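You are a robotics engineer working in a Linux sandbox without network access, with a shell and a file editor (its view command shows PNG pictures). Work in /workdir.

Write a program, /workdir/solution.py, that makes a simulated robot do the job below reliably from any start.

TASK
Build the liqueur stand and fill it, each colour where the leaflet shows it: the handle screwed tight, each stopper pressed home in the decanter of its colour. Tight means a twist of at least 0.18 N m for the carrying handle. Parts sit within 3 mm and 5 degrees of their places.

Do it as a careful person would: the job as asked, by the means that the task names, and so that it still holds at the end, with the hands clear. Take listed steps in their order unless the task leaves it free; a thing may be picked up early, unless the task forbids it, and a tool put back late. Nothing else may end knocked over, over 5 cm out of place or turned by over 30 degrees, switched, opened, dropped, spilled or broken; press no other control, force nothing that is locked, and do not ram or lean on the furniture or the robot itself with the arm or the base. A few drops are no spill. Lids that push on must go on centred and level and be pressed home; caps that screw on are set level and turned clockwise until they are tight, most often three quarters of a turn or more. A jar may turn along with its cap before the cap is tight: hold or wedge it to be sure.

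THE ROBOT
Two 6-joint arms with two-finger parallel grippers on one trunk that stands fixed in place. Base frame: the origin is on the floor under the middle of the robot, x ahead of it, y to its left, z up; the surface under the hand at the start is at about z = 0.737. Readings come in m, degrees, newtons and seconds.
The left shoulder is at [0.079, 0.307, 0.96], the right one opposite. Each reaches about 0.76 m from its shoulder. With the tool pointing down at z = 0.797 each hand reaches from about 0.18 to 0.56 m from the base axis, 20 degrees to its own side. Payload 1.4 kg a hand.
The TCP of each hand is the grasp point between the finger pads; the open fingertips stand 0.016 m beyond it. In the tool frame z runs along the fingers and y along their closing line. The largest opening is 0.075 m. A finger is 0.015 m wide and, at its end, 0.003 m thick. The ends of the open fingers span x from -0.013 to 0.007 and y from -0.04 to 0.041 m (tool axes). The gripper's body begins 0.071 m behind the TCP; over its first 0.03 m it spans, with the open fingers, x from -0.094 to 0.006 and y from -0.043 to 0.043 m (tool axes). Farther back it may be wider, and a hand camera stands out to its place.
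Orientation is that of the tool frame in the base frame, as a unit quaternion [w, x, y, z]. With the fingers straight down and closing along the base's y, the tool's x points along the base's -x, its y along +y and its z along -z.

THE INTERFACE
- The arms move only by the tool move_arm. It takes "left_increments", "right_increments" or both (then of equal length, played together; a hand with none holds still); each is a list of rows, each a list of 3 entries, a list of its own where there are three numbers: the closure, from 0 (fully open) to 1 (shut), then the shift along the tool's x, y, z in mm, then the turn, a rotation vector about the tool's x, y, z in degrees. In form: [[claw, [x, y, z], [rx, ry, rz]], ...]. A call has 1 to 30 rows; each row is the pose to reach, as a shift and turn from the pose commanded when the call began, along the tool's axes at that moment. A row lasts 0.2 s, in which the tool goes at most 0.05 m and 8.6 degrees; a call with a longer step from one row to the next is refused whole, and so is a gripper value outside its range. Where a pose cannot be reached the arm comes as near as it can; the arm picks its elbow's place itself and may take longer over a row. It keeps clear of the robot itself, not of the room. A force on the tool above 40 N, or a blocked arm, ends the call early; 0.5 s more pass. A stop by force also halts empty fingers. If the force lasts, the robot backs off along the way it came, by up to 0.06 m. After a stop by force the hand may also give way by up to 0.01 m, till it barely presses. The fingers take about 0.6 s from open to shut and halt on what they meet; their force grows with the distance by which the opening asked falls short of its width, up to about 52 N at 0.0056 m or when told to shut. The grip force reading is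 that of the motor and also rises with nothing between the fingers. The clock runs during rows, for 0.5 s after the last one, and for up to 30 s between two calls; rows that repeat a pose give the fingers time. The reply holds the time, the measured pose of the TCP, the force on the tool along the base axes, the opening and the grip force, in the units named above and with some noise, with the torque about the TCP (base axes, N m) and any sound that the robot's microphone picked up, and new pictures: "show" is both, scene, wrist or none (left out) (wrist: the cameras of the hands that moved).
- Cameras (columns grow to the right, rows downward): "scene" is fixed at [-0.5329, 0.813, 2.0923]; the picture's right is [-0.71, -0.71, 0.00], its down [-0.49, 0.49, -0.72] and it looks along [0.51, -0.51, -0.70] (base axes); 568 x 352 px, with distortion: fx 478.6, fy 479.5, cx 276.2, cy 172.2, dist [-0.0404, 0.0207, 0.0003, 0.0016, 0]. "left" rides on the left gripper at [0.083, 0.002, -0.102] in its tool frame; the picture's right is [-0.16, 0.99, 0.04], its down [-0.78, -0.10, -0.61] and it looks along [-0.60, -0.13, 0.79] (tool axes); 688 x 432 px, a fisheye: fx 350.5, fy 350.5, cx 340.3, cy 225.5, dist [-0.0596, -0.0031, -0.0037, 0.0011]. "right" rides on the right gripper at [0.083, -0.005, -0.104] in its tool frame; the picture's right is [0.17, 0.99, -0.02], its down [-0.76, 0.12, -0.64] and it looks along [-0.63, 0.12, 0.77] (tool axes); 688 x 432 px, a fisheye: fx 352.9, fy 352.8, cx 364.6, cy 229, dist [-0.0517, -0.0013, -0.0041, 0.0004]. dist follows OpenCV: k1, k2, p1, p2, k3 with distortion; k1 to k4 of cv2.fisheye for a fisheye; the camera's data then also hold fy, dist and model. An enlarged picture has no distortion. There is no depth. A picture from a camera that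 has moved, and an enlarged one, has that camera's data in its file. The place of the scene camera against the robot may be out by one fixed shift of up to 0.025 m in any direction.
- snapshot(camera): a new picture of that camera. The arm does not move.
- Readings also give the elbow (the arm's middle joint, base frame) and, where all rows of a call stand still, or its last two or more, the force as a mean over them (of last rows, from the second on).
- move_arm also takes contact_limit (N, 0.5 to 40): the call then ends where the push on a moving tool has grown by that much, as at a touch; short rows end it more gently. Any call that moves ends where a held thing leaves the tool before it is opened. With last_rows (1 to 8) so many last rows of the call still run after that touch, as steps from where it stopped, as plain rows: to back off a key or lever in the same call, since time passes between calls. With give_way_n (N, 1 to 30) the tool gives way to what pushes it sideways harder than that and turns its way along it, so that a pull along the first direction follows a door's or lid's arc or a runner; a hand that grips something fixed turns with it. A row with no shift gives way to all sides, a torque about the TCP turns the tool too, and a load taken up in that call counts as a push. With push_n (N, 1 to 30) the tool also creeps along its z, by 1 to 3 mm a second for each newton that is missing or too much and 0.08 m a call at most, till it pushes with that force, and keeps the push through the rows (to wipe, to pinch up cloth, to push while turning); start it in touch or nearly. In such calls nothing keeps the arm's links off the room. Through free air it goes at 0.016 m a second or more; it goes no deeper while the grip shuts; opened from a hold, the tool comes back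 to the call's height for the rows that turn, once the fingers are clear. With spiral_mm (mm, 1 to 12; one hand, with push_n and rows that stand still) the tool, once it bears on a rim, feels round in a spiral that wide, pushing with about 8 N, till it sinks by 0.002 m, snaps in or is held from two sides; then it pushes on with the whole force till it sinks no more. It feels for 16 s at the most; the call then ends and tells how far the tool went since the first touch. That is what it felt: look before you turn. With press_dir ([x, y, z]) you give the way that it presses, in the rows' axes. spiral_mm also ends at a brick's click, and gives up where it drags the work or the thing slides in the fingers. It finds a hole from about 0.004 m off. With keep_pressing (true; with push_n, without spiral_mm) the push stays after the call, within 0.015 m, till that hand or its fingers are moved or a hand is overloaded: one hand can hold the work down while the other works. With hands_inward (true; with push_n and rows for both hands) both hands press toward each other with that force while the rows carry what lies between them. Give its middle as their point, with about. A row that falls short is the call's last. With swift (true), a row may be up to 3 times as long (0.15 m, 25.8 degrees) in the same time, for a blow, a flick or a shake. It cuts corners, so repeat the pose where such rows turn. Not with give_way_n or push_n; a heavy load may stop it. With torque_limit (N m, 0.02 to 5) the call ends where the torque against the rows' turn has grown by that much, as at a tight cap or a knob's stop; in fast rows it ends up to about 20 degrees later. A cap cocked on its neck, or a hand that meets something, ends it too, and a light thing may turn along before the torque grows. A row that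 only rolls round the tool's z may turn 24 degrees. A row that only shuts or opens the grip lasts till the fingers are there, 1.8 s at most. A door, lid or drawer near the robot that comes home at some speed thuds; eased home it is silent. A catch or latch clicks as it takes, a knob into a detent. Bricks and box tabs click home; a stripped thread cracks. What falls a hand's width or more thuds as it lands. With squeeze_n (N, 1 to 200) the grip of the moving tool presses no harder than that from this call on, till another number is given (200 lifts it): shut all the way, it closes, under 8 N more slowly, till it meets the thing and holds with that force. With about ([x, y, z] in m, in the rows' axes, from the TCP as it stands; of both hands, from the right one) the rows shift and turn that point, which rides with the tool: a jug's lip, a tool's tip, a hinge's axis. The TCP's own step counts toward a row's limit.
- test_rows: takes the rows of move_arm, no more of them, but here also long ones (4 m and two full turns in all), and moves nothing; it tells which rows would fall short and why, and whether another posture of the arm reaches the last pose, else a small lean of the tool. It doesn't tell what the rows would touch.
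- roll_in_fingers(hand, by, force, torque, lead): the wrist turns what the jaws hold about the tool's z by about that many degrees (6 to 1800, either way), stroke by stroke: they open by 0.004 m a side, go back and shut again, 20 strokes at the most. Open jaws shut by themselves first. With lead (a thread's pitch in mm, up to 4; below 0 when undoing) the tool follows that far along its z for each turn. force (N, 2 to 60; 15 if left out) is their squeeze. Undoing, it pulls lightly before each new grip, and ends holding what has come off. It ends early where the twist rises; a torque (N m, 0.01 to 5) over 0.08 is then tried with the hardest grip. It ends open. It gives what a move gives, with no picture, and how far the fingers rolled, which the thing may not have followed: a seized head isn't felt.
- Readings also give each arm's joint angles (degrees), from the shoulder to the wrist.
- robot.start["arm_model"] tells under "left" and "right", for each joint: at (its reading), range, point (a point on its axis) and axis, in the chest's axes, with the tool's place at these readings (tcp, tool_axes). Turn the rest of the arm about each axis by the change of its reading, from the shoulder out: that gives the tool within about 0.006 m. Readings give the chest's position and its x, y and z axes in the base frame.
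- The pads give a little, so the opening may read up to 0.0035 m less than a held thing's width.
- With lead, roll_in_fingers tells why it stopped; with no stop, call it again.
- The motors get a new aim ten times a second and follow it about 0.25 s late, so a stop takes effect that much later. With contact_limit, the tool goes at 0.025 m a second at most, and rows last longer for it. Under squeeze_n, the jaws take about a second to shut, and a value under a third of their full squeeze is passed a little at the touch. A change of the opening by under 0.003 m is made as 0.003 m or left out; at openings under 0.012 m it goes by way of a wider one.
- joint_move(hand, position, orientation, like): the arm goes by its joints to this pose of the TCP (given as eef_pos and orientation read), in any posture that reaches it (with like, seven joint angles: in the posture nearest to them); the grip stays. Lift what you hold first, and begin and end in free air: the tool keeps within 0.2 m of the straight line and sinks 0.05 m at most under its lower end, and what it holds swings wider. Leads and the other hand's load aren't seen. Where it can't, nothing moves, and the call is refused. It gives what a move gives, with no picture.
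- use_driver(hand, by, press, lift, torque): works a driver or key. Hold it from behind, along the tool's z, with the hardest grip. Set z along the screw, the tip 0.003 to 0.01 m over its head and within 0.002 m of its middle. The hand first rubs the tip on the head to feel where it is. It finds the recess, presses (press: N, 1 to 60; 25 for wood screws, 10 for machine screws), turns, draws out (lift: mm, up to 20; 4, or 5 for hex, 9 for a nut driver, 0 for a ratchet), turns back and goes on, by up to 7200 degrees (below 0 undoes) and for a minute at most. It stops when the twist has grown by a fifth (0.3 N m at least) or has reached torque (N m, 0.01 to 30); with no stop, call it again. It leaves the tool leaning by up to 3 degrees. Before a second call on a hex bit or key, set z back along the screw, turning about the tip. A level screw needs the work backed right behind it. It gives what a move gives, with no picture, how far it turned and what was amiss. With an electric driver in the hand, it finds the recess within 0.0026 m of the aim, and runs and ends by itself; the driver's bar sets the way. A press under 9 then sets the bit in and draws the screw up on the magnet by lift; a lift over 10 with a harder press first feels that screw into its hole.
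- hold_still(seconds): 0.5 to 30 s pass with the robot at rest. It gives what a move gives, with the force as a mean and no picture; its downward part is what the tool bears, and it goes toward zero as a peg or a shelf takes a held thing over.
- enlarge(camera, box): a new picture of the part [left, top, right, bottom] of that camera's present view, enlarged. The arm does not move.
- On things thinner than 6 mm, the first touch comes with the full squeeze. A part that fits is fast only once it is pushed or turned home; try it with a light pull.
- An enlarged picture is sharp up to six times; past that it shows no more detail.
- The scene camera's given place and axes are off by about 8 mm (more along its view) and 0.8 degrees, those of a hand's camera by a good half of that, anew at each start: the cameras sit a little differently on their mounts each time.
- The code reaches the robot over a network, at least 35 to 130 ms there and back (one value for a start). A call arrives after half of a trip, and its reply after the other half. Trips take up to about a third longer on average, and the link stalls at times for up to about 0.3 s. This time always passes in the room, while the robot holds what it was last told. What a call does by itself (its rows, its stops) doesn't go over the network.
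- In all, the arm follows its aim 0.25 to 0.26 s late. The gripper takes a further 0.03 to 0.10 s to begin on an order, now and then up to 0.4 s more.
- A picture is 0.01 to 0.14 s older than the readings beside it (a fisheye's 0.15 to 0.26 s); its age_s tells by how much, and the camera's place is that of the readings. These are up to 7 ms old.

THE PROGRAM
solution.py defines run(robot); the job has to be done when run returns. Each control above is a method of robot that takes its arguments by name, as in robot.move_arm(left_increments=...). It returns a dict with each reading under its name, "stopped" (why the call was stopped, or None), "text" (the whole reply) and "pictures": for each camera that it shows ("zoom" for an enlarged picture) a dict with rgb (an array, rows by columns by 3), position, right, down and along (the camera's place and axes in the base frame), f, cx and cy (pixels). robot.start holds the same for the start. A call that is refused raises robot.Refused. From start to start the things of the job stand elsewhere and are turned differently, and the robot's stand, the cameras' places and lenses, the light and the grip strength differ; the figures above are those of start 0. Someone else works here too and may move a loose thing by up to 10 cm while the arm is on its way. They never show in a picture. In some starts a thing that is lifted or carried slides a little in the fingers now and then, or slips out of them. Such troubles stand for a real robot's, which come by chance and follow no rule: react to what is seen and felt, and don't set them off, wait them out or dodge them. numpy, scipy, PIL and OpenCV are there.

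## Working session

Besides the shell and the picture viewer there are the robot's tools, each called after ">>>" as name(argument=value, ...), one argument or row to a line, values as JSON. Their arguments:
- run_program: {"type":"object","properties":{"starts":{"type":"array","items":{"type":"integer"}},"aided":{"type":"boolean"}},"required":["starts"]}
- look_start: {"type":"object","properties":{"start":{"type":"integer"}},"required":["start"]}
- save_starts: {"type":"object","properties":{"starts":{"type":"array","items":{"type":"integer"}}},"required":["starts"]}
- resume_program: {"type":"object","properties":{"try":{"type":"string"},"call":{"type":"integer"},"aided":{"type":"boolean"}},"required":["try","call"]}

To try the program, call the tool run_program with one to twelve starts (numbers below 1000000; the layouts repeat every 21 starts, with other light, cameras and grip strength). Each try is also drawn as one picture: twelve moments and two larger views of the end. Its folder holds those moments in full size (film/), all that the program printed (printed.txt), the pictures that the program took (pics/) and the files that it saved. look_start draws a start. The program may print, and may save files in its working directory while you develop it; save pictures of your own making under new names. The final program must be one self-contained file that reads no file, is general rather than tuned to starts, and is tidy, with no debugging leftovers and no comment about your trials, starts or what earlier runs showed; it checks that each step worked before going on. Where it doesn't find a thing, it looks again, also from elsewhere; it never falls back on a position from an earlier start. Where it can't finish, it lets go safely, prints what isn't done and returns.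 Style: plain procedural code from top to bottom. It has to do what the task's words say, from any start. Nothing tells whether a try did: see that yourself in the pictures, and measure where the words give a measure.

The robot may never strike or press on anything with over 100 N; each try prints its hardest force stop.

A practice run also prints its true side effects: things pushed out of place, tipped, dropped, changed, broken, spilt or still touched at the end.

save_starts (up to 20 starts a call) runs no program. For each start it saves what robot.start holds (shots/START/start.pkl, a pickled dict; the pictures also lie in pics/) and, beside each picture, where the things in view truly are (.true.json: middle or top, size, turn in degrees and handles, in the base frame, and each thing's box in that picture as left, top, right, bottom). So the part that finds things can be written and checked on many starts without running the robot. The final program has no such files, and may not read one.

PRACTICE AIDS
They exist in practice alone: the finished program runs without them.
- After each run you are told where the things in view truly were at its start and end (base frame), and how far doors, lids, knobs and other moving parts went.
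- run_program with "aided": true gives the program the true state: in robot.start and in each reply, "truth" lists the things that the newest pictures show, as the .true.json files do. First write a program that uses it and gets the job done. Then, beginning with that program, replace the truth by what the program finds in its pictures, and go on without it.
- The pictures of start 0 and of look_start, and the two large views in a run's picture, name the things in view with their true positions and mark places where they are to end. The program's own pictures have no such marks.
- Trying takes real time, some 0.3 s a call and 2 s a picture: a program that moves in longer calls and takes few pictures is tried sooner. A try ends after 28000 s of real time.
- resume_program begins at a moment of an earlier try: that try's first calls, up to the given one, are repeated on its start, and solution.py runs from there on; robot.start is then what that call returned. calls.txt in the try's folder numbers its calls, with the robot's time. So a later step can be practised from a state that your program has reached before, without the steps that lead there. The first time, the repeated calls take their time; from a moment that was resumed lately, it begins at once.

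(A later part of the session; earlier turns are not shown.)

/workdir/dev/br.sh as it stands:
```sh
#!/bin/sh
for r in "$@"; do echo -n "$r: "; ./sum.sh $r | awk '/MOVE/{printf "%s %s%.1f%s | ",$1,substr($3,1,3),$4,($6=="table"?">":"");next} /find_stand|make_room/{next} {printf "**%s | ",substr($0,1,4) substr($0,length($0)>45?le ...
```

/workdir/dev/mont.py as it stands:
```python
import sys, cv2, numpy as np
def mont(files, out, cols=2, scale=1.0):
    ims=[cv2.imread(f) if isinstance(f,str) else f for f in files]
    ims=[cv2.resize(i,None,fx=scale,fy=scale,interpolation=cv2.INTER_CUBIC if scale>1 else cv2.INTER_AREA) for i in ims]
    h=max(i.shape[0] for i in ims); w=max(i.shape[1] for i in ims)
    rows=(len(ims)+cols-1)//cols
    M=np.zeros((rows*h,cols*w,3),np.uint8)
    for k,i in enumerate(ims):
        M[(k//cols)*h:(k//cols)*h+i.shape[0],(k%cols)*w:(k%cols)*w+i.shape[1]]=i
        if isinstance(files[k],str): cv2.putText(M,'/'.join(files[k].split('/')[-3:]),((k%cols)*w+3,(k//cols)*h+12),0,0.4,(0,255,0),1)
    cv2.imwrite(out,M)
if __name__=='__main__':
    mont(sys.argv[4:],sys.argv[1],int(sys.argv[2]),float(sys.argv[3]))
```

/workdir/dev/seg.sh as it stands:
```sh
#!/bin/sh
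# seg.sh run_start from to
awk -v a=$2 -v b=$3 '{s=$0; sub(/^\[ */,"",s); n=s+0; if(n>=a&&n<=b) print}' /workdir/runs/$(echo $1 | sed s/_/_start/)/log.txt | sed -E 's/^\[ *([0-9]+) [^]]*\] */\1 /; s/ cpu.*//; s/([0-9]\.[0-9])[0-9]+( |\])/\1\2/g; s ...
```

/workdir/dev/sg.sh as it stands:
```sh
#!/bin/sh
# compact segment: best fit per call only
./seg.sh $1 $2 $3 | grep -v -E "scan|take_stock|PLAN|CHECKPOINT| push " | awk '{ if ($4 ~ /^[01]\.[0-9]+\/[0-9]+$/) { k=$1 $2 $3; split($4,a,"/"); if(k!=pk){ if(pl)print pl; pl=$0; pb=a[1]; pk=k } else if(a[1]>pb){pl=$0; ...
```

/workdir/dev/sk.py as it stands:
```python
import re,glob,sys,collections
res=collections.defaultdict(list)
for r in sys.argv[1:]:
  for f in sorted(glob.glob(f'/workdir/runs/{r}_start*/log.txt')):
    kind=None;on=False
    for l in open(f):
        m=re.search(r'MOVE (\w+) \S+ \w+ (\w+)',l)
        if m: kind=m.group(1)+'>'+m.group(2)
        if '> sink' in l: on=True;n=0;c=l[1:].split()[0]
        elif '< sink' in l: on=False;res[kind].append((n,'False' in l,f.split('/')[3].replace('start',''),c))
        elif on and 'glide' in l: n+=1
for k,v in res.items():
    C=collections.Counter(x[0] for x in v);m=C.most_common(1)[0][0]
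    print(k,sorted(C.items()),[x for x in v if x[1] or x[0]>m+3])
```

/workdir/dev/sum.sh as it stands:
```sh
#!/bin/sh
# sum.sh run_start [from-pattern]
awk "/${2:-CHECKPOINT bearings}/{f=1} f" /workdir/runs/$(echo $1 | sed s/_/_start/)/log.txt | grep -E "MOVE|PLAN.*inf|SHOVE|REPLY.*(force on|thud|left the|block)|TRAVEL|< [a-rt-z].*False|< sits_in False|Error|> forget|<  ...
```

>>> run_program(
  starts=[268,232,224,218,221,223,215,228],
)

```text
start 268: the program ran to its end; ended at 1479 s after 872 calls; force stops 0; side effects: none; picture: runs/033_start268/film.png
truly, at the start (base frame, m): liqueur stand base middle [0.546, -0.074, 0.773], turned 92.0 degrees; brass pillar middle [0.455, 0.251, 0.763], turned 171.0 degrees; brass pillar middle [0.41, 0.011, 0.763], turned 158.0 degrees; brass pillar middle [0.452, 0.196, 0.763], turned 125.0 degrees; brass pillar middle [0.367, 0.045, 0.763], turned 150.0 degrees; gallery plate middle [0.588, 0.249, 0.761], turned -92.0 degrees; opaline glass middle [0.743, -0.29, 0.767], turned 106.0 degrees; opaline glass middle [0.706, -0.128, 0.767], turned -74.0 degrees; opaline glass middle [0.483, -0.517, 0.767], turned -73.0 degrees; opaline glass middle [0.417, -0.273, 0.767], turned -77.0 degrees; opaline glass middle [0.65, -0.253, 0.767], turned 77.0 degrees; opaline glass middle [0.479, -0.257, 0.767], turned -51.0 degrees; opaline decanter middle [0.505, -0.407, 0.799], turned -53.0 degrees; opaline decanter middle [0.402, -0.083, 0.799], turned 176.0 degrees; carrying handle middle [0.652, -0.426, 0.755], turned -128.0 degrees; stopper middle [0.419, -0.217, 0.751], turned -87.0 degrees
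truly, at the end (base frame, m): liqueur stand base middle [0.509, -0.075, 0.773], turned 106.0 degrees; brass pillar middle [0.548, 0.046, 0.774], turned -121.0 degrees; brass pillar middle [0.471, -0.195, 0.774], turned 150.0 degrees; brass pillar middle [0.414, 0.008, 0.774], turned -179.0 degrees; brass pillar middle [0.605, -0.158, 0.774], turned 121.0 degrees; gallery plate middle [0.509, -0.075, 0.792], turned -74.0 degrees; opaline glass middle [0.439, -0.032, 0.791], turned 108.0 degrees; opaline glass middle [0.455, -0.089, 0.791], turned -118.0 degrees; opaline glass middle [0.469, -0.148, 0.791], turned -44.0 degrees; opaline glass middle [0.565, -0.06, 0.791], turned -87.0 degrees; opaline glass middle [0.55, -0.002, 0.791], turned 71.0 degrees; opaline glass middle [0.58, -0.116, 0.791], turned -52.0 degrees; opaline decanter middle [0.524, -0.13, 0.822], turned 42.0 degrees; opaline decanter middle [0.493, -0.02, 0.822], turned 70.0 degrees; carrying handle middle [0.509, -0.075, 0.856], turned 87.0 degrees; stopper middle [0.524, -0.131, 0.888], turned -94.0 degrees
The stand is built and filled.

start 232: the program ran to its end; ended at 1158 s after 740 calls; force stops 0; side effects: none; picture: runs/033_start232/film.png
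truly, at the start (base frame, m): liqueur stand base middle [0.58, 0.045, 0.775], turned -156.0 degrees; brass pillar middle [0.291, 0.52, 0.765], turned -98.0 degrees; brass pillar middle [0.435, 0.209, 0.765], turned 135.0 degrees; brass pillar middle [0.361, 0.528, 0.765], turned -132.0 degrees; brass pillar middle [0.297, 0.376, 0.765], turned 109.0 degrees; gallery plate middle [0.501, 0.4, 0.766], turned 98.0 degrees; opaline glass middle [0.74, -0.205, 0.769], turned 62.0 degrees; opaline glass middle [0.358, -0.072, 0.769], turned -96.0 degrees; opaline glass middle [0.616, -0.157, 0.769], turned 21.0 degrees; opaline glass middle [0.347, 0.002, 0.769], turned 127.0 degrees; opaline glass middle [0.486, -0.115, 0.769], turned 144.0 degrees; opaline glass middle [0.668, -0.181, 0.769], turned -76.0 degrees; opaline decanter middle [0.424, -0.324, 0.801], turned 152.0 degrees; opaline decanter middle [0.525, -0.416, 0.801], turned 17.0 degrees; carrying handle middle [0.466, -0.204, 0.757], turned -156.0 degrees; stopper middle [0.388, 0.16, 0.753], turned -70.0 degrees
truly, at the end (base frame, m): liqueur stand base middle [0.58, 0.045, 0.775], turned -156.0 degrees; brass pillar middle [0.648, 0.152, 0.776], turned -82.0 degrees; brass pillar middle [0.705, 0.025, 0.776], turned 82.0 degrees; brass pillar middle [0.512, -0.063, 0.776], turned 89.0 degrees; brass pillar middle [0.454, 0.065, 0.776], turned 150.0 degrees; gallery plate middle [0.58, 0.044, 0.794], turned 24.0 degrees; opaline glass middle [0.658, 0.016, 0.793], turned 103.0 degrees; opaline glass middle [0.549, -0.034, 0.793], turned -39.0 degrees; opaline glass middle [0.604, -0.007, 0.793], turned 66.0 degrees; opaline glass middle [0.5, 0.072, 0.793], turned -68.0 degrees; opaline glass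 middle [0.61, 0.121, 0.793], turned 74.0 degrees; opaline glass middle [0.556, 0.096, 0.793], turned -84.0 degrees; opaline decanter middle [0.63, 0.067, 0.825], turned 175.0 degrees; opaline decanter middle [0.527, 0.022, 0.825], turned 105.0 degrees; carrying handle middle [0.58, 0.045, 0.858], turned -41.0 degrees; stopper middle [0.63, 0.067, 0.89], turned 113.0 degrees
The stand is built and filled.

start 224: the program ran to its end; ended at 1126 s after 715 calls; force stops 0; side effects: none; picture: runs/033_start224/film.png
truly, at the start (base frame, m): liqueur stand base middle [0.552, -0.147, 0.784], turned -2.0 degrees; brass pillar middle [0.502, 0.04, 0.774], turned -11.0 degrees; brass pillar middle [0.389, 0.052, 0.774], turned 20.0 degrees; brass pillar middle [0.384, 0.004, 0.774], turned -144.0 degrees; brass pillar middle [0.527, 0.177, 0.757], turned 85.0 degrees; gallery plate middle [0.644, 0.116, 0.775], turned -99.0 degrees; opaline glass middle [0.432, -0.275, 0.778], turned -11.0 degrees; opaline glass middle [0.632, -0.47, 0.778], turned -132.0 degrees; opaline glass middle [0.482, -0.362, 0.778], turned 2.0 degrees; opaline glass middle [0.471, -0.415, 0.778], turned -58.0 degrees; opaline glass middle [0.56, -0.379, 0.778], turned -67.0 degrees; opaline glass middle [0.418, -0.383, 0.778], turned 1.0 degrees; opaline decanter middle [0.406, -0.498, 0.811], turned 119.0 degrees; opaline decanter middle [0.49, -0.617, 0.811], turned -103.0 degrees; carrying handle middle [0.642, -0.566, 0.766], turned -12.0 degrees; stopper middle [0.407, 0.199, 0.762], turned -42.0 degrees
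truly, at the end (base frame, m): liqueur stand base middle [0.552, -0.148, 0.784], turned -3.0 degrees; brass pillar middle [0.664, -0.081, 0.786], turned 11.0 degrees; brass pillar middle [0.657, -0.224, 0.786], turned -71.0 degrees; brass pillar middle [0.447, -0.071, 0.786], turned -152.0 degrees; brass pillar middle [0.44, -0.214, 0.786], turned 43.0 degrees; gallery plate middle [0.552, -0.148, 0.804], turned 177.0 degrees; opaline glass middle [0.555, -0.089, 0.803], turned -149.0 degrees; opaline glass middle [0.616, -0.092, 0.803], turned -157.0 degrees; opaline glass middle [0.493, -0.086, 0.803], turned -3.0 degrees; opaline glass middle [0.548, -0.207, 0.803], turned 133.0 degrees; opaline glass middle [0.609, -0.209, 0.803], turned -41.0 degrees; opaline glass middle [0.488, -0.202, 0.803], turned 45.0 degrees; opaline decanter middle [0.493, -0.144, 0.835], turned -163.0 degrees; opaline decanter middle [0.609, -0.15, 0.835], turned -52.0 degrees; carrying handle middle [0.552, -0.148, 0.87], turned 178.0 degrees; stopper middle [0.493, -0.144, 0.902], turned 134.0 degrees
The stand is built and filled.

start 218: the program ran to its end; ended at 1193 s after 732 calls; force stops 0; side effects: none; picture: runs/033_start218/film.png
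truly, at the start (base frame, m): liqueur stand base middle [0.471, -0.117, 0.78], turned 2.0 degrees; brass pillar middle [0.407, 0.166, 0.77], turned -41.0 degrees; brass pillar middle [0.308, 0.136, 0.77], turned -177.0 degrees; brass pillar middle [0.423, 0.297, 0.77], turned -60.0 degrees; brass pillar middle [0.501, -0.002, 0.77], turned -136.0 degrees; gallery plate middle [0.625, 0.192, 0.769], turned -72.0 degrees; opaline glass middle [0.53, -0.287, 0.774], turned 135.0 degrees; opaline glass middle [0.634, -0.315, 0.774], turned -119.0 degrees; opaline glass middle [0.36, -0.255, 0.774], turned 171.0 degrees; opaline glass middle [0.359, -0.332, 0.774], turned 131.0 degrees; opaline glass middle [0.377, -0.464, 0.774], turned -29.0 degrees; opaline glass middle [0.486, -0.478, 0.774], turned 63.0 degrees; opaline decanter middle [0.661, -0.097, 0.806], turned -1.0 degrees; opaline decanter middle [0.791, -0.503, 0.806], turned -178.0 degrees; carrying handle middle [0.662, -0.548, 0.762], turned -150.0 degrees; stopper middle [0.475, 0.077, 0.758], turned -87.0 degrees
truly, at the end (base frame, m): liqueur stand base middle [0.471, -0.118, 0.78], turned 2.0 degrees; brass pillar middle [0.574, -0.044, 0.781], turned -48.0 degrees; brass pillar middle [0.368, -0.19, 0.781], turned -49.0 degrees; brass pillar middle [0.363, -0.051, 0.781], turned 63.0 degrees; brass pillar middle [0.578, -0.184, 0.781], turned 163.0 degrees; gallery plate middle [0.471, -0.118, 0.799], turned -178.0 degrees; opaline glass middle [0.414, -0.179, 0.798], turned -167.0 degrees; opaline glass middle [0.532, -0.174, 0.798], turned -94.0 degrees; opaline glass middle [0.474, -0.175, 0.798], turned 12.0 degrees; opaline glass middle [0.47, -0.06, 0.798], turned -169.0 degrees;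 opaline glass middle [0.411, -0.062, 0.798], turned 32.0 degrees; opaline glass middle [0.529, -0.059, 0.798], turned 90.0 degrees; opaline decanter middle [0.528, -0.117, 0.83], turned 40.0 degrees; opaline decanter middle [0.415, -0.121, 0.83], turned -179.0 degrees; carrying handle middle [0.471, -0.118, 0.863], turned 142.0 degrees; stopper middle [0.528, -0.117, 0.894], turned 114.0 degrees
The stand is built and filled.

start 221: the program ran to its end; ended at 968 s after 632 calls; force stops 0; side effects: none; picture: runs/033_start221/film.png
truly, at the start (base frame, m): liqueur stand base middle [0.476, 0.33, 0.77], turned 37.0 degrees; brass pillar middle [0.276, 0.537, 0.761], turned 169.0 degrees; brass pillar middle [0.389, 0.588, 0.761], turned 20.0 degrees; brass pillar middle [0.275, 0.603, 0.761], turned -124.0 degrees; brass pillar middle [0.289, 0.488, 0.761], turned 119.0 degrees; gallery plate middle [0.517, 0.701, 0.761], turned 75.0 degrees; opaline glass middle [0.686, -0.041, 0.765], turned 147.0 degrees; opaline glass middle [0.654, 0.013, 0.765], turned -68.0 degrees; opaline glass middle [0.648, 0.113, 0.765], turned 101.0 degrees; opaline glass middle [0.343, -0.065, 0.765], turned -47.0 degrees; opaline glass middle [0.451, -0.081, 0.765], turned -39.0 degrees; opaline glass middle [0.374, 0.163, 0.765], turned -80.0 degrees; opaline decanter middle [0.365, 0.059, 0.796], turned 97.0 degrees; opaline decanter middle [0.59, 0.095, 0.796], turned 165.0 degrees; carrying handle middle [0.405, 0.0, 0.753], turned 2.0 degrees; stopper middle [0.374, 0.689, 0.749], turned -87.0 degrees
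truly, at the end (base frame, m): liqueur stand base middle [0.476, 0.329, 0.77], turned 37.0 degrees; brass pillar middle [0.353, 0.323, 0.772], turned 172.0 degrees; brass pillar middle [0.434, 0.214, 0.772], turned -135.0 degrees; brass pillar middle [0.599, 0.337, 0.772], turned -130.0 degrees; brass pillar middle [0.518, 0.445, 0.772], turned -2.0 degrees; gallery plate middle [0.476, 0.33, 0.789], turned 37.0 degrees; opaline glass middle [0.443, 0.375, 0.788], turned 155.0 degrees; opaline glass middle [0.396, 0.34, 0.788], turned -5.0 degrees; opaline glass middle [0.488, 0.41, 0.788], turned 157.0 degrees; opaline glass middle [0.462, 0.252, 0.788], turned 167.0 degrees; opaline glass middle [0.555, 0.321, 0.788], turned 12.0 degrees; opaline glass middle [0.509, 0.286, 0.788], turned 120.0 degrees; opaline decanter middle [0.432, 0.296, 0.819], turned -61.0 degrees; opaline decanter middle [0.519, 0.362, 0.819], turned 119.0 degrees; carrying handle middle [0.476, 0.329, 0.851], turned 11.0 degrees; stopper middle [0.432, 0.296, 0.882], turned -120.0 degrees
The stand is built and filled.

start 223: the program ran to its end; ended at 1018 s after 675 calls; force stops 0; side effects: none; picture: runs/033_start223/film.png
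truly, at the start (base frame, m): liqueur stand base middle [0.459, -0.052, 0.779], turned -87.0 degrees; brass pillar middle [0.378, 0.288, 0.769], turned -135.0 degrees; brass pillar middle [0.337, -0.077, 0.769], turned -4.0 degrees; brass pillar middle [0.395, 0.157, 0.769], turned 170.0 degrees; brass pillar middle [0.307, -0.031, 0.769], turned -115.0 degrees; gallery plate middle [0.524, 0.227, 0.767], turned 85.0 degrees; opaline glass middle [0.505, -0.221, 0.773], turned -74.0 degrees; opaline glass middle [0.34, -0.32, 0.773], turned -25.0 degrees; opaline glass middle [0.613, -0.139, 0.773], turned -25.0 degrees; opaline glass middle [0.636, -0.229, 0.773], turned 162.0 degrees; opaline glass middle [0.382, -0.495, 0.773], turned 99.0 degrees; opaline glass middle [0.349, -0.24, 0.773], turned 75.0 degrees; opaline decanter middle [0.681, -0.349, 0.807], turned -148.0 degrees; opaline decanter middle [0.624, 0.004, 0.807], turned -97.0 degrees; carrying handle middle [0.433, -0.355, 0.76], turned 138.0 degrees; stopper middle [0.381, 0.317, 0.755], turned -33.0 degrees
truly, at the end (base frame, m): liqueur stand base middle [0.459, -0.052, 0.779], turned -87.0 degrees; brass pillar middle [0.38, 0.056, 0.781], turned -171.0 degrees; brass pillar middle [0.538, -0.159, 0.781], turned 107.0 degrees; brass pillar middle [0.527, 0.063, 0.781], turned 129.0 degrees; brass pillar middle [0.391, -0.167, 0.781], turned 62.0 degrees; gallery plate middle [0.458, -0.052, 0.799], turned 93.0 degrees; opaline glass middle [0.522, -0.112, 0.798], turned -71.0 degrees; opaline glass middle [0.518, -0.049, 0.798], turned -138.0 degrees; opaline glass middle [0.515, 0.012, 0.798], turned -25.0 degrees; opaline glass middle [0.397, -0.056, 0.798], turned -173.0 degrees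; opaline glass middle [0.401, -0.118, 0.798], turned -176.0 degrees; opaline decanter middle [0.455, 0.008, 0.831], turned -173.0 degrees; opaline decanter middle [0.461, -0.111, 0.831], turned -68.0 degrees; carrying handle middle [0.459, -0.052, 0.866], turned 136.0 degrees; stopper middle [0.455, 0.008, 0.9], turned 48.0 degrees; stopper middle [0.461, -0.111, 0.901], turned 94.0 degrees
The stand is built and filled.

start 215: the program ran to its end; ended at 1132 s after 725 calls; force stops 0; side effects: none; picture: runs/033_start215/film.png
truly, at the start (base frame, m): liqueur stand base middle [0.545, 0.107, 0.775], turned -91.0 degrees; brass pillar middle [0.397, 0.122, 0.766], turned -39.0 degrees; brass pillar middle [0.714, 0.262, 0.766], turned 167.0 degrees; brass pillar middle [0.373, 0.159, 0.766], turned -9.0 degrees; brass pillar middle [0.344, 0.311, 0.766], turned 110.0 degrees; gallery plate middle [0.559, 0.413, 0.766], turned -92.0 degrees; opaline glass middle [0.51, -0.39, 0.769], turned -160.0 degrees; opaline glass middle [0.47, -0.166, 0.769], turned 41.0 degrees; opaline glass middle [0.414, -0.382, 0.769], turned 71.0 degrees; opaline glass middle [0.533, -0.145, 0.769], turned -1.0 degrees; opaline glass middle [0.637, -0.176, 0.769], turned 96.0 degrees; opaline glass middle [0.467, -0.271, 0.769], turned 134.0 degrees; opaline decanter middle [0.561, -0.27, 0.799], turned -154.0 degrees; opaline decanter middle [0.63, -0.36, 0.799], turned 6.0 degrees; carrying handle middle [0.668, -0.099, 0.758], turned 149.0 degrees; stopper middle [0.388, -0.04, 0.755], turned -13.0 degrees
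truly, at the end (base frame, m): liqueur stand base middle [0.545, 0.107, 0.775], turned -91.0 degrees; brass pillar middle [0.611, 0.205, 0.776], turned 43.0 degrees; brass pillar middle [0.609, 0.008, 0.776], turned 105.0 degrees; brass pillar middle [0.482, 0.206, 0.776], turned 107.0 degrees; brass pillar middle [0.48, 0.009, 0.776], turned 163.0 degrees; gallery plate middle [0.546, 0.107, 0.793], turned -90.0 degrees; opaline glass middle [0.493, 0.107, 0.791], turned -85.0 degrees; opaline glass middle [0.494, 0.162, 0.791], turned 7.0 degrees; opaline glass middle [0.492, 0.053, 0.791], turned -154.0 degrees; opaline glass middle [0.6, 0.162, 0.791], turned -23.0 degrees; opaline glass middle [0.599, 0.053, 0.791], turned 154.0 degrees; opaline glass middle [0.6, 0.108, 0.791], turned 82.0 degrees; opaline decanter middle [0.545, 0.056, 0.821], turned -86.0 degrees; opaline decanter middle [0.547, 0.16, 0.821], turned 33.0 degrees; carrying handle middle [0.545, 0.107, 0.852], turned -97.0 degrees; stopper middle [0.545, 0.056, 0.881], turned -161.0 degrees
The stand is built and filled.

start 228: the program ran to its end; ended at 1045 s after 656 calls; force stops 0; side effects: none; picture: runs/033_start228/film.png
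truly, at the start (base frame, m): liqueur stand base middle [0.463, -0.081, 0.773], turned -93.0 degrees; brass pillar middle [0.385, 0.123, 0.764], turned -46.0 degrees; brass pillar middle [0.394, 0.23, 0.764], turned 69.0 degrees; brass pillar middle [0.296, 0.066, 0.764], turned -135.0 degrees; brass pillar middle [0.329, 0.405, 0.764], turned 75.0 degrees; gallery plate middle [0.52, 0.292, 0.763], turned 102.0 degrees; opaline glass middle [0.485, -0.493, 0.768], turned 19.0 degrees; opaline glass middle [0.336, -0.194, 0.768], turned 166.0 degrees; opaline glass middle [0.427, -0.255, 0.768], turned 174.0 degrees; opaline glass middle [0.609, -0.179, 0.768], turned 27.0 degrees; opaline glass middle [0.461, -0.316, 0.768], turned 66.0 degrees; opaline glass middle [0.366, -0.319, 0.768], turned 151.0 degrees; opaline decanter middle [0.355, -0.418, 0.799], turned -161.0 degrees; opaline decanter middle [0.698, -0.339, 0.799], turned 33.0 degrees; carrying handle middle [0.573, -0.391, 0.756], turned 129.0 degrees; stopper middle [0.274, 0.009, 0.752], turned -43.0 degrees
truly, at the end (base frame, m): liqueur stand base middle [0.464, -0.081, 0.773], turned -93.0 degrees; brass pillar middle [0.526, -0.186, 0.775], turned -57.0 degrees; brass pillar middle [0.536, 0.019, 0.775], turned -23.0 degrees; brass pillar middle [0.391, -0.18, 0.775], turned -112.0 degrees; brass pillar middle [0.401, 0.025, 0.775], turned 102.0 degrees; gallery plate middle [0.464, -0.081, 0.792], turned 87.0 degrees; opaline glass middle [0.411, -0.02, 0.791], turned 66.0 degrees; opaline glass middle [0.408, -0.079, 0.791], turned -86.0 degrees; opaline glass middle [0.405, -0.137, 0.791], turned -154.0 degrees; opaline glass middle [0.522, -0.025, 0.791], turned -8.0 degrees; opaline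 glass middle [0.52, -0.085, 0.791], turned 78.0 degrees; opaline glass middle [0.518, -0.142, 0.791], turned -105.0 degrees; opaline decanter middle [0.461, -0.137, 0.822], turned 8.0 degrees; opaline decanter middle [0.466, -0.026, 0.822], turned -2.0 degrees; carrying handle middle [0.464, -0.081, 0.854], turned 151.0 degrees; stopper middle [0.461, -0.137, 0.884], turned 143.0 degrees
The stand is built and filled.
```

```bash
cd /workdir/dev; ./br.sh 033_268 033_232 033_224 033_218 033_221 033_223 033_215 033_228; python3 sk.py 033; cp -r ../src ../src_033
```

```text
033_268: 140 dec0.3> | 158 sto0.6> | **180 < sits_in False | 180 sto8.0> | **185 < pick False | 185 sto16.4 | **197 > forget stopperblue | 201 sto8.4> | 224 pil1.3 | **234 ft hand): the held thing left t | **235 > forget pillarbrass | **235 < pick False | 240 pil1.6 | 268 pil1.1 | 293 pil0.9 | 322 pil0.8 | 376 pla0.9 | 435 han1.4 | 568 gla1.5 | 595 gla0.8 | 620 gla1.5 | 644 gla1.6 | 679 gla1.1 | 702 gla1.2 | 726 dec0.6 | 750 dec0.7 | 777 sto1.8 | 826 sto1.8 | 
033_232: 83 pil3.2 | 107 pil1.2 | 132 pil1.1 | 155 pil0.8 | 179 pla0.7 | 202 han2.7> | **223 > forget handlebrass | **223 < sits_in False | 226 han1.0 | 344 gla1.5 | 371 gla1.4 | 394 gla1.0 | 417 gla1.1 | **421 > forget glasspink | **422 > forget glasspink | **422 < pick False | 425 gla1.1 | **437 ft hand): the held thing left t | **437 TRAVEL left False | **437 < lead_in False | **438 > forget glasspink | 455 gla1.2 | **465 t hand): the held thing left th | **466 > forget glasspink | **466 < pick False | 470 gla1.3 | 494 gla1.5 | 517 gla7.3> | 538 gla1.3 | 563 dec1.4 | 588 dec0.5 | 615 sto3.2> | 633 sto1.4 | 676 sto3.4> | 696 sto1.4 | 
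033_224: 95 pil1.4 | 119 pil1.2 | 149 pil0.8 | 171 pil7.5> | 191 pil3.6 | 229 pla5.8 | 255 han1.7 | 402 gla1.2 | 429 gla1.2 | 459 gla0.8 | 482 gla1.0 | 508 gla0.9 | 531 gla0.7 | 555 dec1.0 | 580 dec0.4 | 604 sto1.8 | 649 sto4.0> | 668 sto1.4 | 
033_218: 147 pil1.2 | 168 pil1.1 | 194 pil1.1 | 217 pil0.8 | 242 pla0.9 | 266 han2.4 | 409 gla1.1 | 433 gla0.8 | 461 gla0.8 | **471 ht hand): the held thing left t | **472 > forget glasspink | **472 < pick False | 475 gla0.8 | 499 gla1.0 | 523 gla1.0 | 548 gla0.8 | 574 dec1.0 | 600 dec2.5 | 631 sto2.3 | 677 sto1.3 | 
033_221: 77 pil1.1 | 99 pil0.8 | 121 pil0.8 | 143 pil0.8 | 165 pla3.2 | 216 han1.6 | 317 gla1.9 | 345 gla2.0 | 373 gla1.4 | 397 gla1.0 | 420 gla0.8 | 445 gla0.8 | 468 dec0.8 | 491 dec0.4 | 515 sto1.5 | **519 > forget glasspink | **520 > forget glasspink | 566 sto3.5> | **585 < sits_in False | 585 sto1.6 | 
033_223: 88 pil0.8 | 110 pil0.8 | 132 pil0.7 | 154 pil0.9 | 176 pla0.4 | 201 han1.6 | **213 d in row 5 (right hand): the he | **213 TRAVEL right False | **213 < lead_in False | **214 > forget handlebrass | 217 han1.6 | 353 gla1.2 | 376 gla1.0 | 401 gla0.8 | 425 gla0.7 | 448 gla0.7 | 470 gla1.0 | 495 dec0.7 | 520 dec0.7 | 548 sto12.0> | 570 sto1.3 | 629 sto2.0 | 
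033_215: 110 pil1.6 | 131 pil1.2 | 156 pil0.9 | 181 pil0.9 | 204 pla0.4 | 227 han3.6> | 247 han0.4 | **252 > forget glassblue | 387 gla1.3 | 411 gla1.2 | 435 gla1.3 | 459 gla4.5> | 478 gla3.0 | 509 gla1.5 | 541 gla1.4 | 569 dec0.6 | 595 dec1.2 | 622 sto2.2 | 673 sto2.1 | 
033_228: 120 pil1.1 | 142 pil1.1 | 164 pil0.8 | 186 pil0.8 | 208 pla0.5 | 232 han1.2 | 353 gla0.8 | 376 gla0.9 | 399 gla0.8 | 422 gla1.1 | 448 gla1.0 | 471 gla0.9 | 494 dec0.8 | 517 dec0.4 | 541 sto3.9> | 563 sto1.6 | 610 sto3.1 | 
pillar>base [(2, 31), (4, 1), (9, 1)] [(9, True, '033_224', '209')]
plate>base [(3, 6), (5, 1), (10, 1), (11, 1)] [(10, True, '033_221', '186'), (11, False, '033_221', '202')]
handle>table [(1, 2)] []
handle>plate [(2, 8)] []
glass>plate [(3, 44), (5, 4)] []
glass>table [(1, 2)] []
decanter>plate [(3, 15), (5, 1)] []
stopper>decanter [(2, 13), (3, 2), (10, 1)] [(10, False, '033_218', '699')]
stopper>table [(1, 8)] []
pillar>table [(1, 1)] []
decanter>table [(1, 1)] []
```

View /workdir/runs/033_start268/film.png

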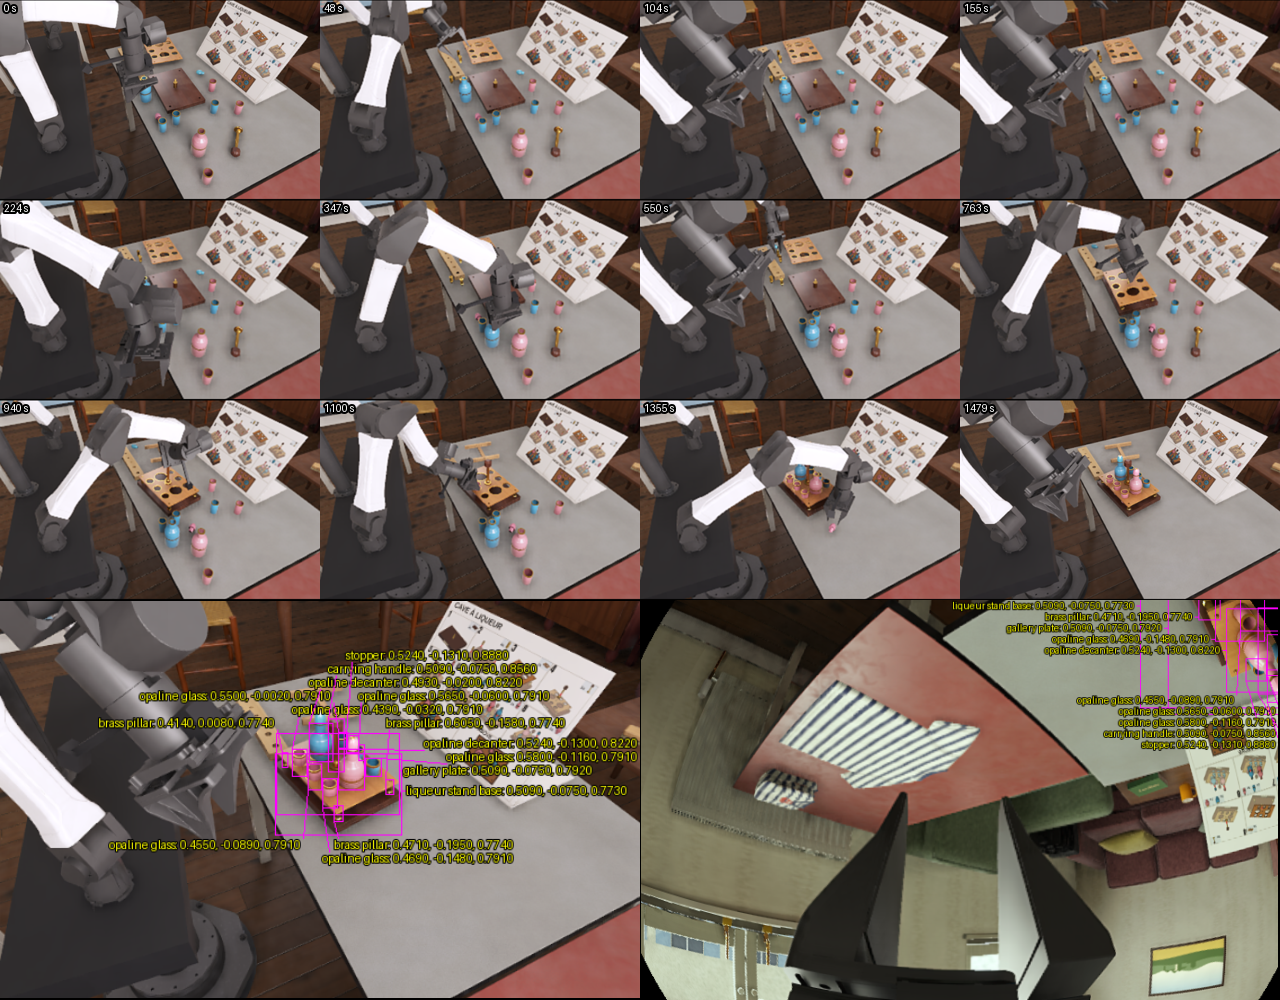

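```bash
cd /workdir/dev; ./sg.sh 033_221 176 216 | cut -c1-150; echo; ./sg.sh 033_218 688 712 | cut -c1-150; echo; ./sg.sh 033_224 200 226 | cut -c1-150
```

```text
176 glide l [1.0 1.1 -4.9] miss [-0.8 -0.6 -1.2] Fz -1.7 w 69.7 
177 glide l [0.8 0.6 1.2] miss [-0.7 -0.4 -1.2] Fz 0.4 w 69.7 
179 glide l [-0.0 -0.1 40.] miss [-3.1 -2.4 -3.5] Fz -2.5 w 55.2 
180 in_hand plate 0.47/281 d [-0.0 -0.2 -3.9] [8.3 -1.7 56.6] foot [514.1 703.7 53.2]
180 < pick True
180 > lead_in left dict
183 in_hand plate 0.98/22 d [0.0 -0.0 -1.4] [-2.7 3.1] foot [476.1 337.8 86.3]
184 stand base 0.87/203 d [0.9 -1.5 0.5] [-0.1 0.0] foot [478.0 333.1 0.7]
185 glide l [2.5 -5.4 -15.2] miss [0.1 1.1 0.7] Fz 1.1 w 55.2 
186 in_hand plate 0.97/21 d [-0. 0. -0.0] [-0.1 0.4] foot [478.1 334.2 71.5]
186 stand base 0.71/147 d [-0.6 -0.3 -0.6] [-0.0 0.0] foot [477.4 332.7 0.0]
186 > sink left [475.6 337.0 798.7] dict 4
187 glide l [-1.0 -1.2 -12.7] miss [3.2 1.7 1.7] Fz 1.9 w 55.2 
188 glide l [-3.1 -1.7 -7.7] miss [3.6 0.7 4.9] Fz 8.6 w 55.2 
189 glide l [-4.8 -0.1 1.5] miss [1.7 -0.6 0.7] Fz -1.7 w 55.2 
190 glide l [-1.7 0.6 -7.1] miss [4.6 0.6 4.9] Fz 6.3 w 55.2 
191 glide l [-2.8 -0.4 1.5] miss [2.3 0.4 0.8] Fz -1.4 w 55.2 
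192 glide l [-2.3 -0.4 -7.2] miss [3.7 0.4 5.1] Fz 8. w 55.2 
193 glide l [-7.6 0.8 1.5] miss [3.3 -2.0 -0.0] Fz -1.1 w 55.2 
194 glide l [-3.3 2.0 -6.6] miss [5.1 -0. 5.] Fz 6.4 w 55.2 
195 glide l [-2.4 -4.5 1.5] miss [3.4 2.7 0.4] Fz -0.8 w 55.2 
196 glide l [-3.4 -2.7 -6.9] miss [4.6 2.2 5.1] Fz 9.3 w 55.2 
196 < sink False
197 glide l [-0.5 -0.4 29.3] miss [0.3 0.8 -0.8] Fz -3.5 w 55.2 
199 in_hand plate 0.65/271 d [-2.1 2.9 7.9] [-5.2 6.7 56.6] foot [476.4 334.6 96.1]
200 stand base 0.84/193 d [0.3 0.0 0.2] [-0.1 0.0] foot [477.8 332.9 0.3]
201 glide l [1.8 -2.1 -25.5] miss [0.0 1.1 0.8] Fz -0.1 w 55.2 
202 in_hand plate 0.70/272 d [0.3 -0.0 0.4] [-0.5 -0.0] foot [478.3 334.1 71.7]
202 stand base 0.67/136 d [-0.2 -0.0 0.0] [-0.1 0.0] foot [477.7 332.9 0.3]
202 > sink left [476.1 335.1 800.2] dict 8
203 glide l [-0.9 -0.9 -12.6] miss [3.1 -0.8 6.9] Fz 9.6 w 55.2 
204 glide l [-4.3 1.2 1.5] miss [2.1 -1.6 -0.0] Fz -2.2 w 55.2 
205 glide l [-2.1 1.6 -8.4] miss [2.6 -4.2 6.9] Fz 10.1 w 55.2 
206 glide l [-3.6 2.7 1.5] miss [1.6 -0.7 0.0] Fz -2.2 w 55.2 
207 glide l [-1.6 0.7 -8.5] miss [3.1 -2.2 6.8] Fz 10.9 w 55.2 
208 glide l [0.3 4.2 1.5] miss [0.6 -1.0 1.2] Fz -0.4 w 55.2 
209 glide l [-0.6 1.0 -9.5] miss [2.3 -2.1 6.8] Fz 9.5 w 55.2 
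210 glide l [-7.5 3.0 1.5] miss [1.9 -2.0 0.1] Fz -2.1 w 55.2 
211 glide l [-1.9 2.0 -8.4] miss [1.1 0.1 2.0] Fz 1.7 w 55.2 
212 glide l [0.9 -1.2 -8.0] miss [-0.3 0.7 0.7] Fz 0.1 w 55.2 
213 glide l [1.3 -1.2 -5.9] miss [-0.9 0.2 2.7] Fz 5.7 w 55.2 
213 < sink True
213 < lead_in True
215 glide l [0.1 0.0 40.] miss [1.7 0.7 -1.8] Fz -1.8 w 70.2 
215 > sits_in left platewood dict
216 sits_in plate 0.61/257 d [-0.1 1.6 -0.1] [0. -0.1] foot [477.4 334.7 49.6]
216 < sits_in True
216 < bring platewood
216 > bring handle dict
216 MOVE handle 1.5 left plate [419.4 6.2 760.2] [-0.1 -0.0 -0.9] [-0.0 1. -0.0] grip [-7.9 0. 70.9] 45
216 > pick dict

688 in_hand stopper 0.76/368 d [0.1 0.1 -0.2] [-36.0 -44.5 -0.0] foot [307.1 74.3 50.3]
688 < pick True
688 > lead_in left dictblue
691 in_hand stopper 0.63/317 d [-0.0 0.0 -0.0] [-0.1 -0.3] foot [423.2 -109.7 161.9]
692 measure decanter 0.75/309 d [1.9 -3.6 0.9] [-0.1 0.2] foot [424.6 -114.5 23.9]
693 glide l [1.2 -4.0 -13.7] miss [0.2 0.1 -1.3] Fz 2.2 w 24.6 
694 in_hand stopper 0.61/286 d [-0.1 -0.0 0.0] [-0.3 -0.2] foot [424.6 -113.7 146.8]
694 measure decanter 0.61/258 d [-0.5 2.4 -0.2] [0. 0.1] foot [424.0 -111.9 23.7]
695 glide l [-0.2 1.3 1.2] miss [-1.0 -1.9 -2.4] Fz -0.9 w 24.6 
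696 glide l [1.0 1.9 2.4] miss [0.1 -0.4 0.0] Fz -1.7 w 24.6 
697 in_hand stopper 0.63/302 d [-0.0 0. -0.4] [0.1 -0.1] foot [424.2 -112.9 147.7]
697 measure decanter 0.60/254 d [0.2 1.4 0.1] [-0.0 -0.] foot [424.4 -111.0 23.8]
698 glide l [0.1 1.8 0.5] miss [0.9 -0.3 0.4] Fz -3.3 w 24.6 
699 in_hand stopper 0.65/318 d [-0.1 0.0 0.3] [0.1 -0.1] foot [425.2 -111.3 148.9]
699 measure decanter 0.62/251 d [0.1 -0.4 0.1] [-0.0 -0.0] foot [424.7 -111.4 24.0]
699 > sink left [420.1 -102.6 898.9] dictblue 4
700 glide l [-0.9 0.0 -12.1] miss [0.9 0.8 4.9] Fz 2.8 w 24.6 
701 glide l [-1.8 0.3 1.5] miss [-0.1 -0.3 1.4] Fz -0.8 w 24.6 
702 glide l [0.1 0.3 -7.9] miss [0.3 -1.4 4.1] Fz 1.3 w 24.6 
703 glide l [1.4 1.6 1.5] miss [-1.6 -2.0 0.2] Fz -2.3 w 24.6 
704 glide l [1.6 2.0 -5.9] miss [-0.3 -1.5 4.2] Fz 1.6 w 24.6 
705 glide l [-3.4 2.8 1.5] miss [0.3 -0.6 1.9] Fz -1.8 w 24.6 
706 glide l [-0.3 0.6 -7.7] miss [1.3 -0.8 3.8] Fz 1.4 w 24.6 
707 glide l [1.3 -3.6 1.5] miss [-0.2 0.2 0.8] Fz -2.1 w 24.6 
708 glide l [0.2 -0.2 -6.2] miss [-0.3 -0.6 1.8] Fz 1.1 w 24.6 
709 glide l [0.6 1.4 -11.2] miss [-0.7 -0.9 3.3] Fz 1.2 w 24.6 
709 < sink True
709 < lead_in True
711 glide l [-0.4 -0.1 40.] miss [-1.6 0.6 0.6] Fz -2.4 w 38.6 
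711 > sits_in left stopperblue dictblue
712 sits_in stopper 0.79/208 d [-0.4 -1.8 1.4] [-0.0 0.3] foot [424.1 -113.6 130.9]
712 < sits_in True
712 < bring stopperblue

200 glide l [0.1 -0.2 -4.7] miss [-0.0 0.0 1.0] Fz 2.3 w 28.6 
202 glide l [-6.2 3.6 39.3] miss [1.8 -3.4 -2.5] Fz -2.9 w 15.6 
203 in_hand pillar 0.78/287 d [1.3 -0.5 0.1] [28.9 49.4 -0.2] foot [514.8 177.9 44.8]
203 < pick True
203 > lead_in left dict
206 in_hand pillar 0.75/271 d [0.6 0.1 0.3] [0.0 -0.0] foot [428.2 -221.8 46.2]
207 stand base 0.77/371 d [1.2 -0.2 0.8] [-0.0 0.0] foot [544.1 -160.0 0.8]
208 glide l [1.9 -1.4 -18.3] miss [-1.7 1.1 0.0] Fz 1.1 w 15.6 
209 in_hand pillar 0.79/271 d [-0.1 -0.0 0.0] [0.1 0.1] foot [428.3 -222.3 28.0]
209 stand base 0.90/241 d [-0.7 0.9 0.3] [-0.0 0.1] foot [543.4 -159.2 1.1]
209 > sink left [426.1 -211.5 796.] dict 4
210 glide l [1.0 -0.7 -11.3] miss [-0.4 0.6 4.5] Fz 1.4 w 15.6 
211 glide l [-0.7 1.2 1.6] miss [-0.3 -0.3 1.3] Fz -2.9 w 15.6 
212 glide l [0.3 0.3 -7.5] miss [0.1 -0.8 5.6] Fz 1.7 w 15.6 
213 glide l [1.6 1.0 1.6] miss [-2.5 -0.0 0.9] Fz -1.9 w 15.6 
214 glide l [2.5 0.0 -8.3] miss [-1.0 -0.4 5.5] Fz 1.9 w 15.6 
215 glide l [-2.7 1.7 1.6] miss [-0. 1.7 1.3] Fz -2. w 15.6 
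216 glide l [0. -1.7 -8.5] miss [-0.9 -0.7 7.1] Fz 2.9 w 15.6 
217 glide l [3.6 -3.7 1.7] miss [-2.1 1.6 -0.2] Fz -0.3 w 15.6 
218 glide l [2.1 -1.6 -8.6] miss [-0.7 0.8 4.1] Fz 1. w 15.6 
218 < sink False
219 glide l [-0.2 -0.0 25.1] miss [-3.5 2.6 0.1] Fz -2.3 w 15.6 
221 in_hand pillar 0.79/268 d [-0.0 0.0 0.1] [0.0 -0.2] foot [428.2 -224.0 48.5]
222 stand base 0.73/341 d [0.0 0.4 -0.2] [0. 0.1] foot [543.6 -159.8 0.8]
223 glide l [1.2 1.3 -20.7] miss [-0.6 0.9 1.1] Fz 1.1 w 15.6 
224 in_hand pillar 0.79/271 d [0.0 -0.0 -0.1] [0.0 0.0] foot [428.9 -222. 28.9]
224 stand base 0.91/239 d [-0.7 0.8 0.4] [-0.0 0.1] foot [542.9 -159.1 1.2]
224 > sink left [426.3 -212.0 796.7] dict 8
225 glide l [-0.2 -0.5 -12.1] miss [0.5 0.0 0.3] Fz 1.9 w 15.6 
226 glide l [-0.4 -0.2 -7.0] miss [0.7 0.3 1.7] Fz 0.7 w 15.6 
226 < sink True
226 < lead_in True
```

```bash
cd /workdir/dev; ./sg.sh 033_221 165 176 | cut -c1-150; grep "^\[ 18[036] \|^\[ 199 " ../runs/033_start221/log.txt | grep in_hand | cut -c1-170; python3 show.py a 3 0.6 '033_221:n in (175,180,183,186,199,202)'
```

```text
165 sits_in pillar 0.78/367 d [1.4 -0.6 0.2] [-0.2 0.1] foot [355.5 327.0 10.7]
165 < sits_in True
165 < bring pillarbrass
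165 > bring plate dict
165 MOVE plate 3.1 left base [517.9 704.1 762.9] [0.7 -0.2 -0.6] [0.2 0.9 0.] grip [-0. -2.1 4.0] 70
165 > pick dict
171 measure plate 0.72/285 d [-2.0 2.3 -0.1] [0.0 -0.1] foot [517.9 705.9 20.8]
172 glide l [-3.7 -1.1 1.8] miss [0.9 -1.3 -1.2] Fz -0.6 w 69.7 
173 glide l [-0.9 1.3 -34.7] miss [-0.0 -0.7 3.6] Fz 1.1 w 69.7 
174 glide l [0.0 0.7 -3.6] miss [-0.4 -0.6 1.1] Fz 0.4 w 69.7 
175 measure plate 0.70/268 d [0.6 0.5 0.1] [-0.1 -0.2] foot [518.5 706.4 20.9]
176 glide l [1.0 1.1 -4.9] miss [-0.8 -0.6 -1.2] Fz -1.7 w 69.7 
[ 180  259.5   337]     fit measure_in_hand plate 0.36/21 d [-0.    0.    0.12] axis [ 0.95 -0.06 57.29] foot [515.28 703.83  57.58]
[ 180  259.5   337]     fit measure_in_hand plate 0.26/271 d [ 6.31 -1.43 -7.2 ] axis [ 0.48 -0.12 57.29] foot [521.62 702.4   50.26]
[ 180  259.5   337]     fit measure_in_hand plate 0.24/21 d [-0.06  0.   -3.95] axis [ 2.25 -0.39 57.25] foot [514.85 703.92  53.38]
[ 180  259.5   337]     fit measure_in_hand plate 0.35/271 d [0.81 0.56 1.42] axis [-3.64  0.93 57.17] foot [516.61 704.27  59.04]
[ 180  259.5   337]     fit measure_in_hand plate 0.47/281 d [-0.06 -0.28 -3.99] axis [ 8.38 -1.75 56.65] foot [514.17 703.79  53.22]
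[ 180  259.5   337]     fit measure_in_hand plate 0.39/274 d [-1.02 -0.14 -2.39] axis [-8.09  0.93 56.71] foot [515.34 703.48  55.49]
[ 180  259.5   337]     fit measure_in_hand plate 0.27/276 d [0.06 0.27 4.86] axis [15.19 -3.2  55.15] foot [513.4  704.55  62.01]
[ 180  259.5   337]     fit measure_in_hand plate 0.31/261 d [ 1.39  0.35 -9.61] axis [-14.1    2.52  55.48] foot [518.49 703.79  48.7 ]
[ 180  259.5   337]     fit measure_in_hand plate 0.23/260 d [-2.35  0.42  2.31] axis [24.93 -6.2  51.21] foot [509.7  705.03  59.57]
[ 180  259.5   337]     fit measure_in_hand plate 0.19/232 d [-0.08 -0.47  0.02] axis [-24.1    6.39  51.59] foot [518.07 702.66  59.14]
[ 183  264.6   348]     fit measure_in_hand plate 0.47/283 d [ 0.42 -0.31  0.12] axis [-0.06 -0.47 57.29] foot [476.04 338.26  87.78]
[ 183  264.6   348]     fit measure_in_hand plate 0.46/283 d [ 0.09 -0.15  0.07] axis [-0.09 -0.46 57.29] foot [475.71 338.42  87.73]
[ 183  264.6   348]     fit measure_in_hand plate 0.31/279 d [ 0.64 -0.16  5.29] axis [ 2.45 -3.82 57.12] foot [475.78 339.03  92.8 ]
[ 183  264.6   348]     fit measure_in_hand plate 0.98/22 d [ 0.05 -0.05 -1.48] axis [-2.74  3.15 57.14] foot [476.15 337.88  86.39]
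[ 186  266.5   353]     fit measure_in_hand plate 0.97/21 d [-0.    0.   -0.05] axis [-0.1   0.48 57.29] foot [478.19 334.22  71.58]
[ 199  285.3   394]     fit measure_in_hand plate 0.36/126 d [-0.3   0.47  6.42] axis [-2.25  2.7  57.19] foot [477.25 333.61  94.1 ]
[ 199  285.3   394]     fit measure_in_hand plate 0.52/269 d [-0.82  0.97  9.49] axis [-3.26  3.62 57.09] foot [476.77 334.07  97.17]
[ 199  285.3   394]     fit measure_in_hand plate 0.54/273 d [ 2.59 -2.46  3.26] axis [ 2.15 -3.53 57.15] foot [479.52 331.53  90.79]
[ 199  285.3   394]     fit measure_in_hand plate 0.41/261 d [ 2.86 -3.79  5.53] axis [-2.94  3.44 57.12] foot [480.85 328.75  93.41]
[ 199  285.3   394]     fit measure_in_hand plate 0.37/288 d [ 0.87 -0.65 -6.47] axis [ 5.17 -7.67 56.54] foot [477.14 334.25  80.97]
[ 199  285.3   394]     fit measure_in_hand plate 0.65/271 d [-2.18  2.95  7.96] axis [-5.22  6.77 56.65] foot [476.42 334.65  96.17]
6
```

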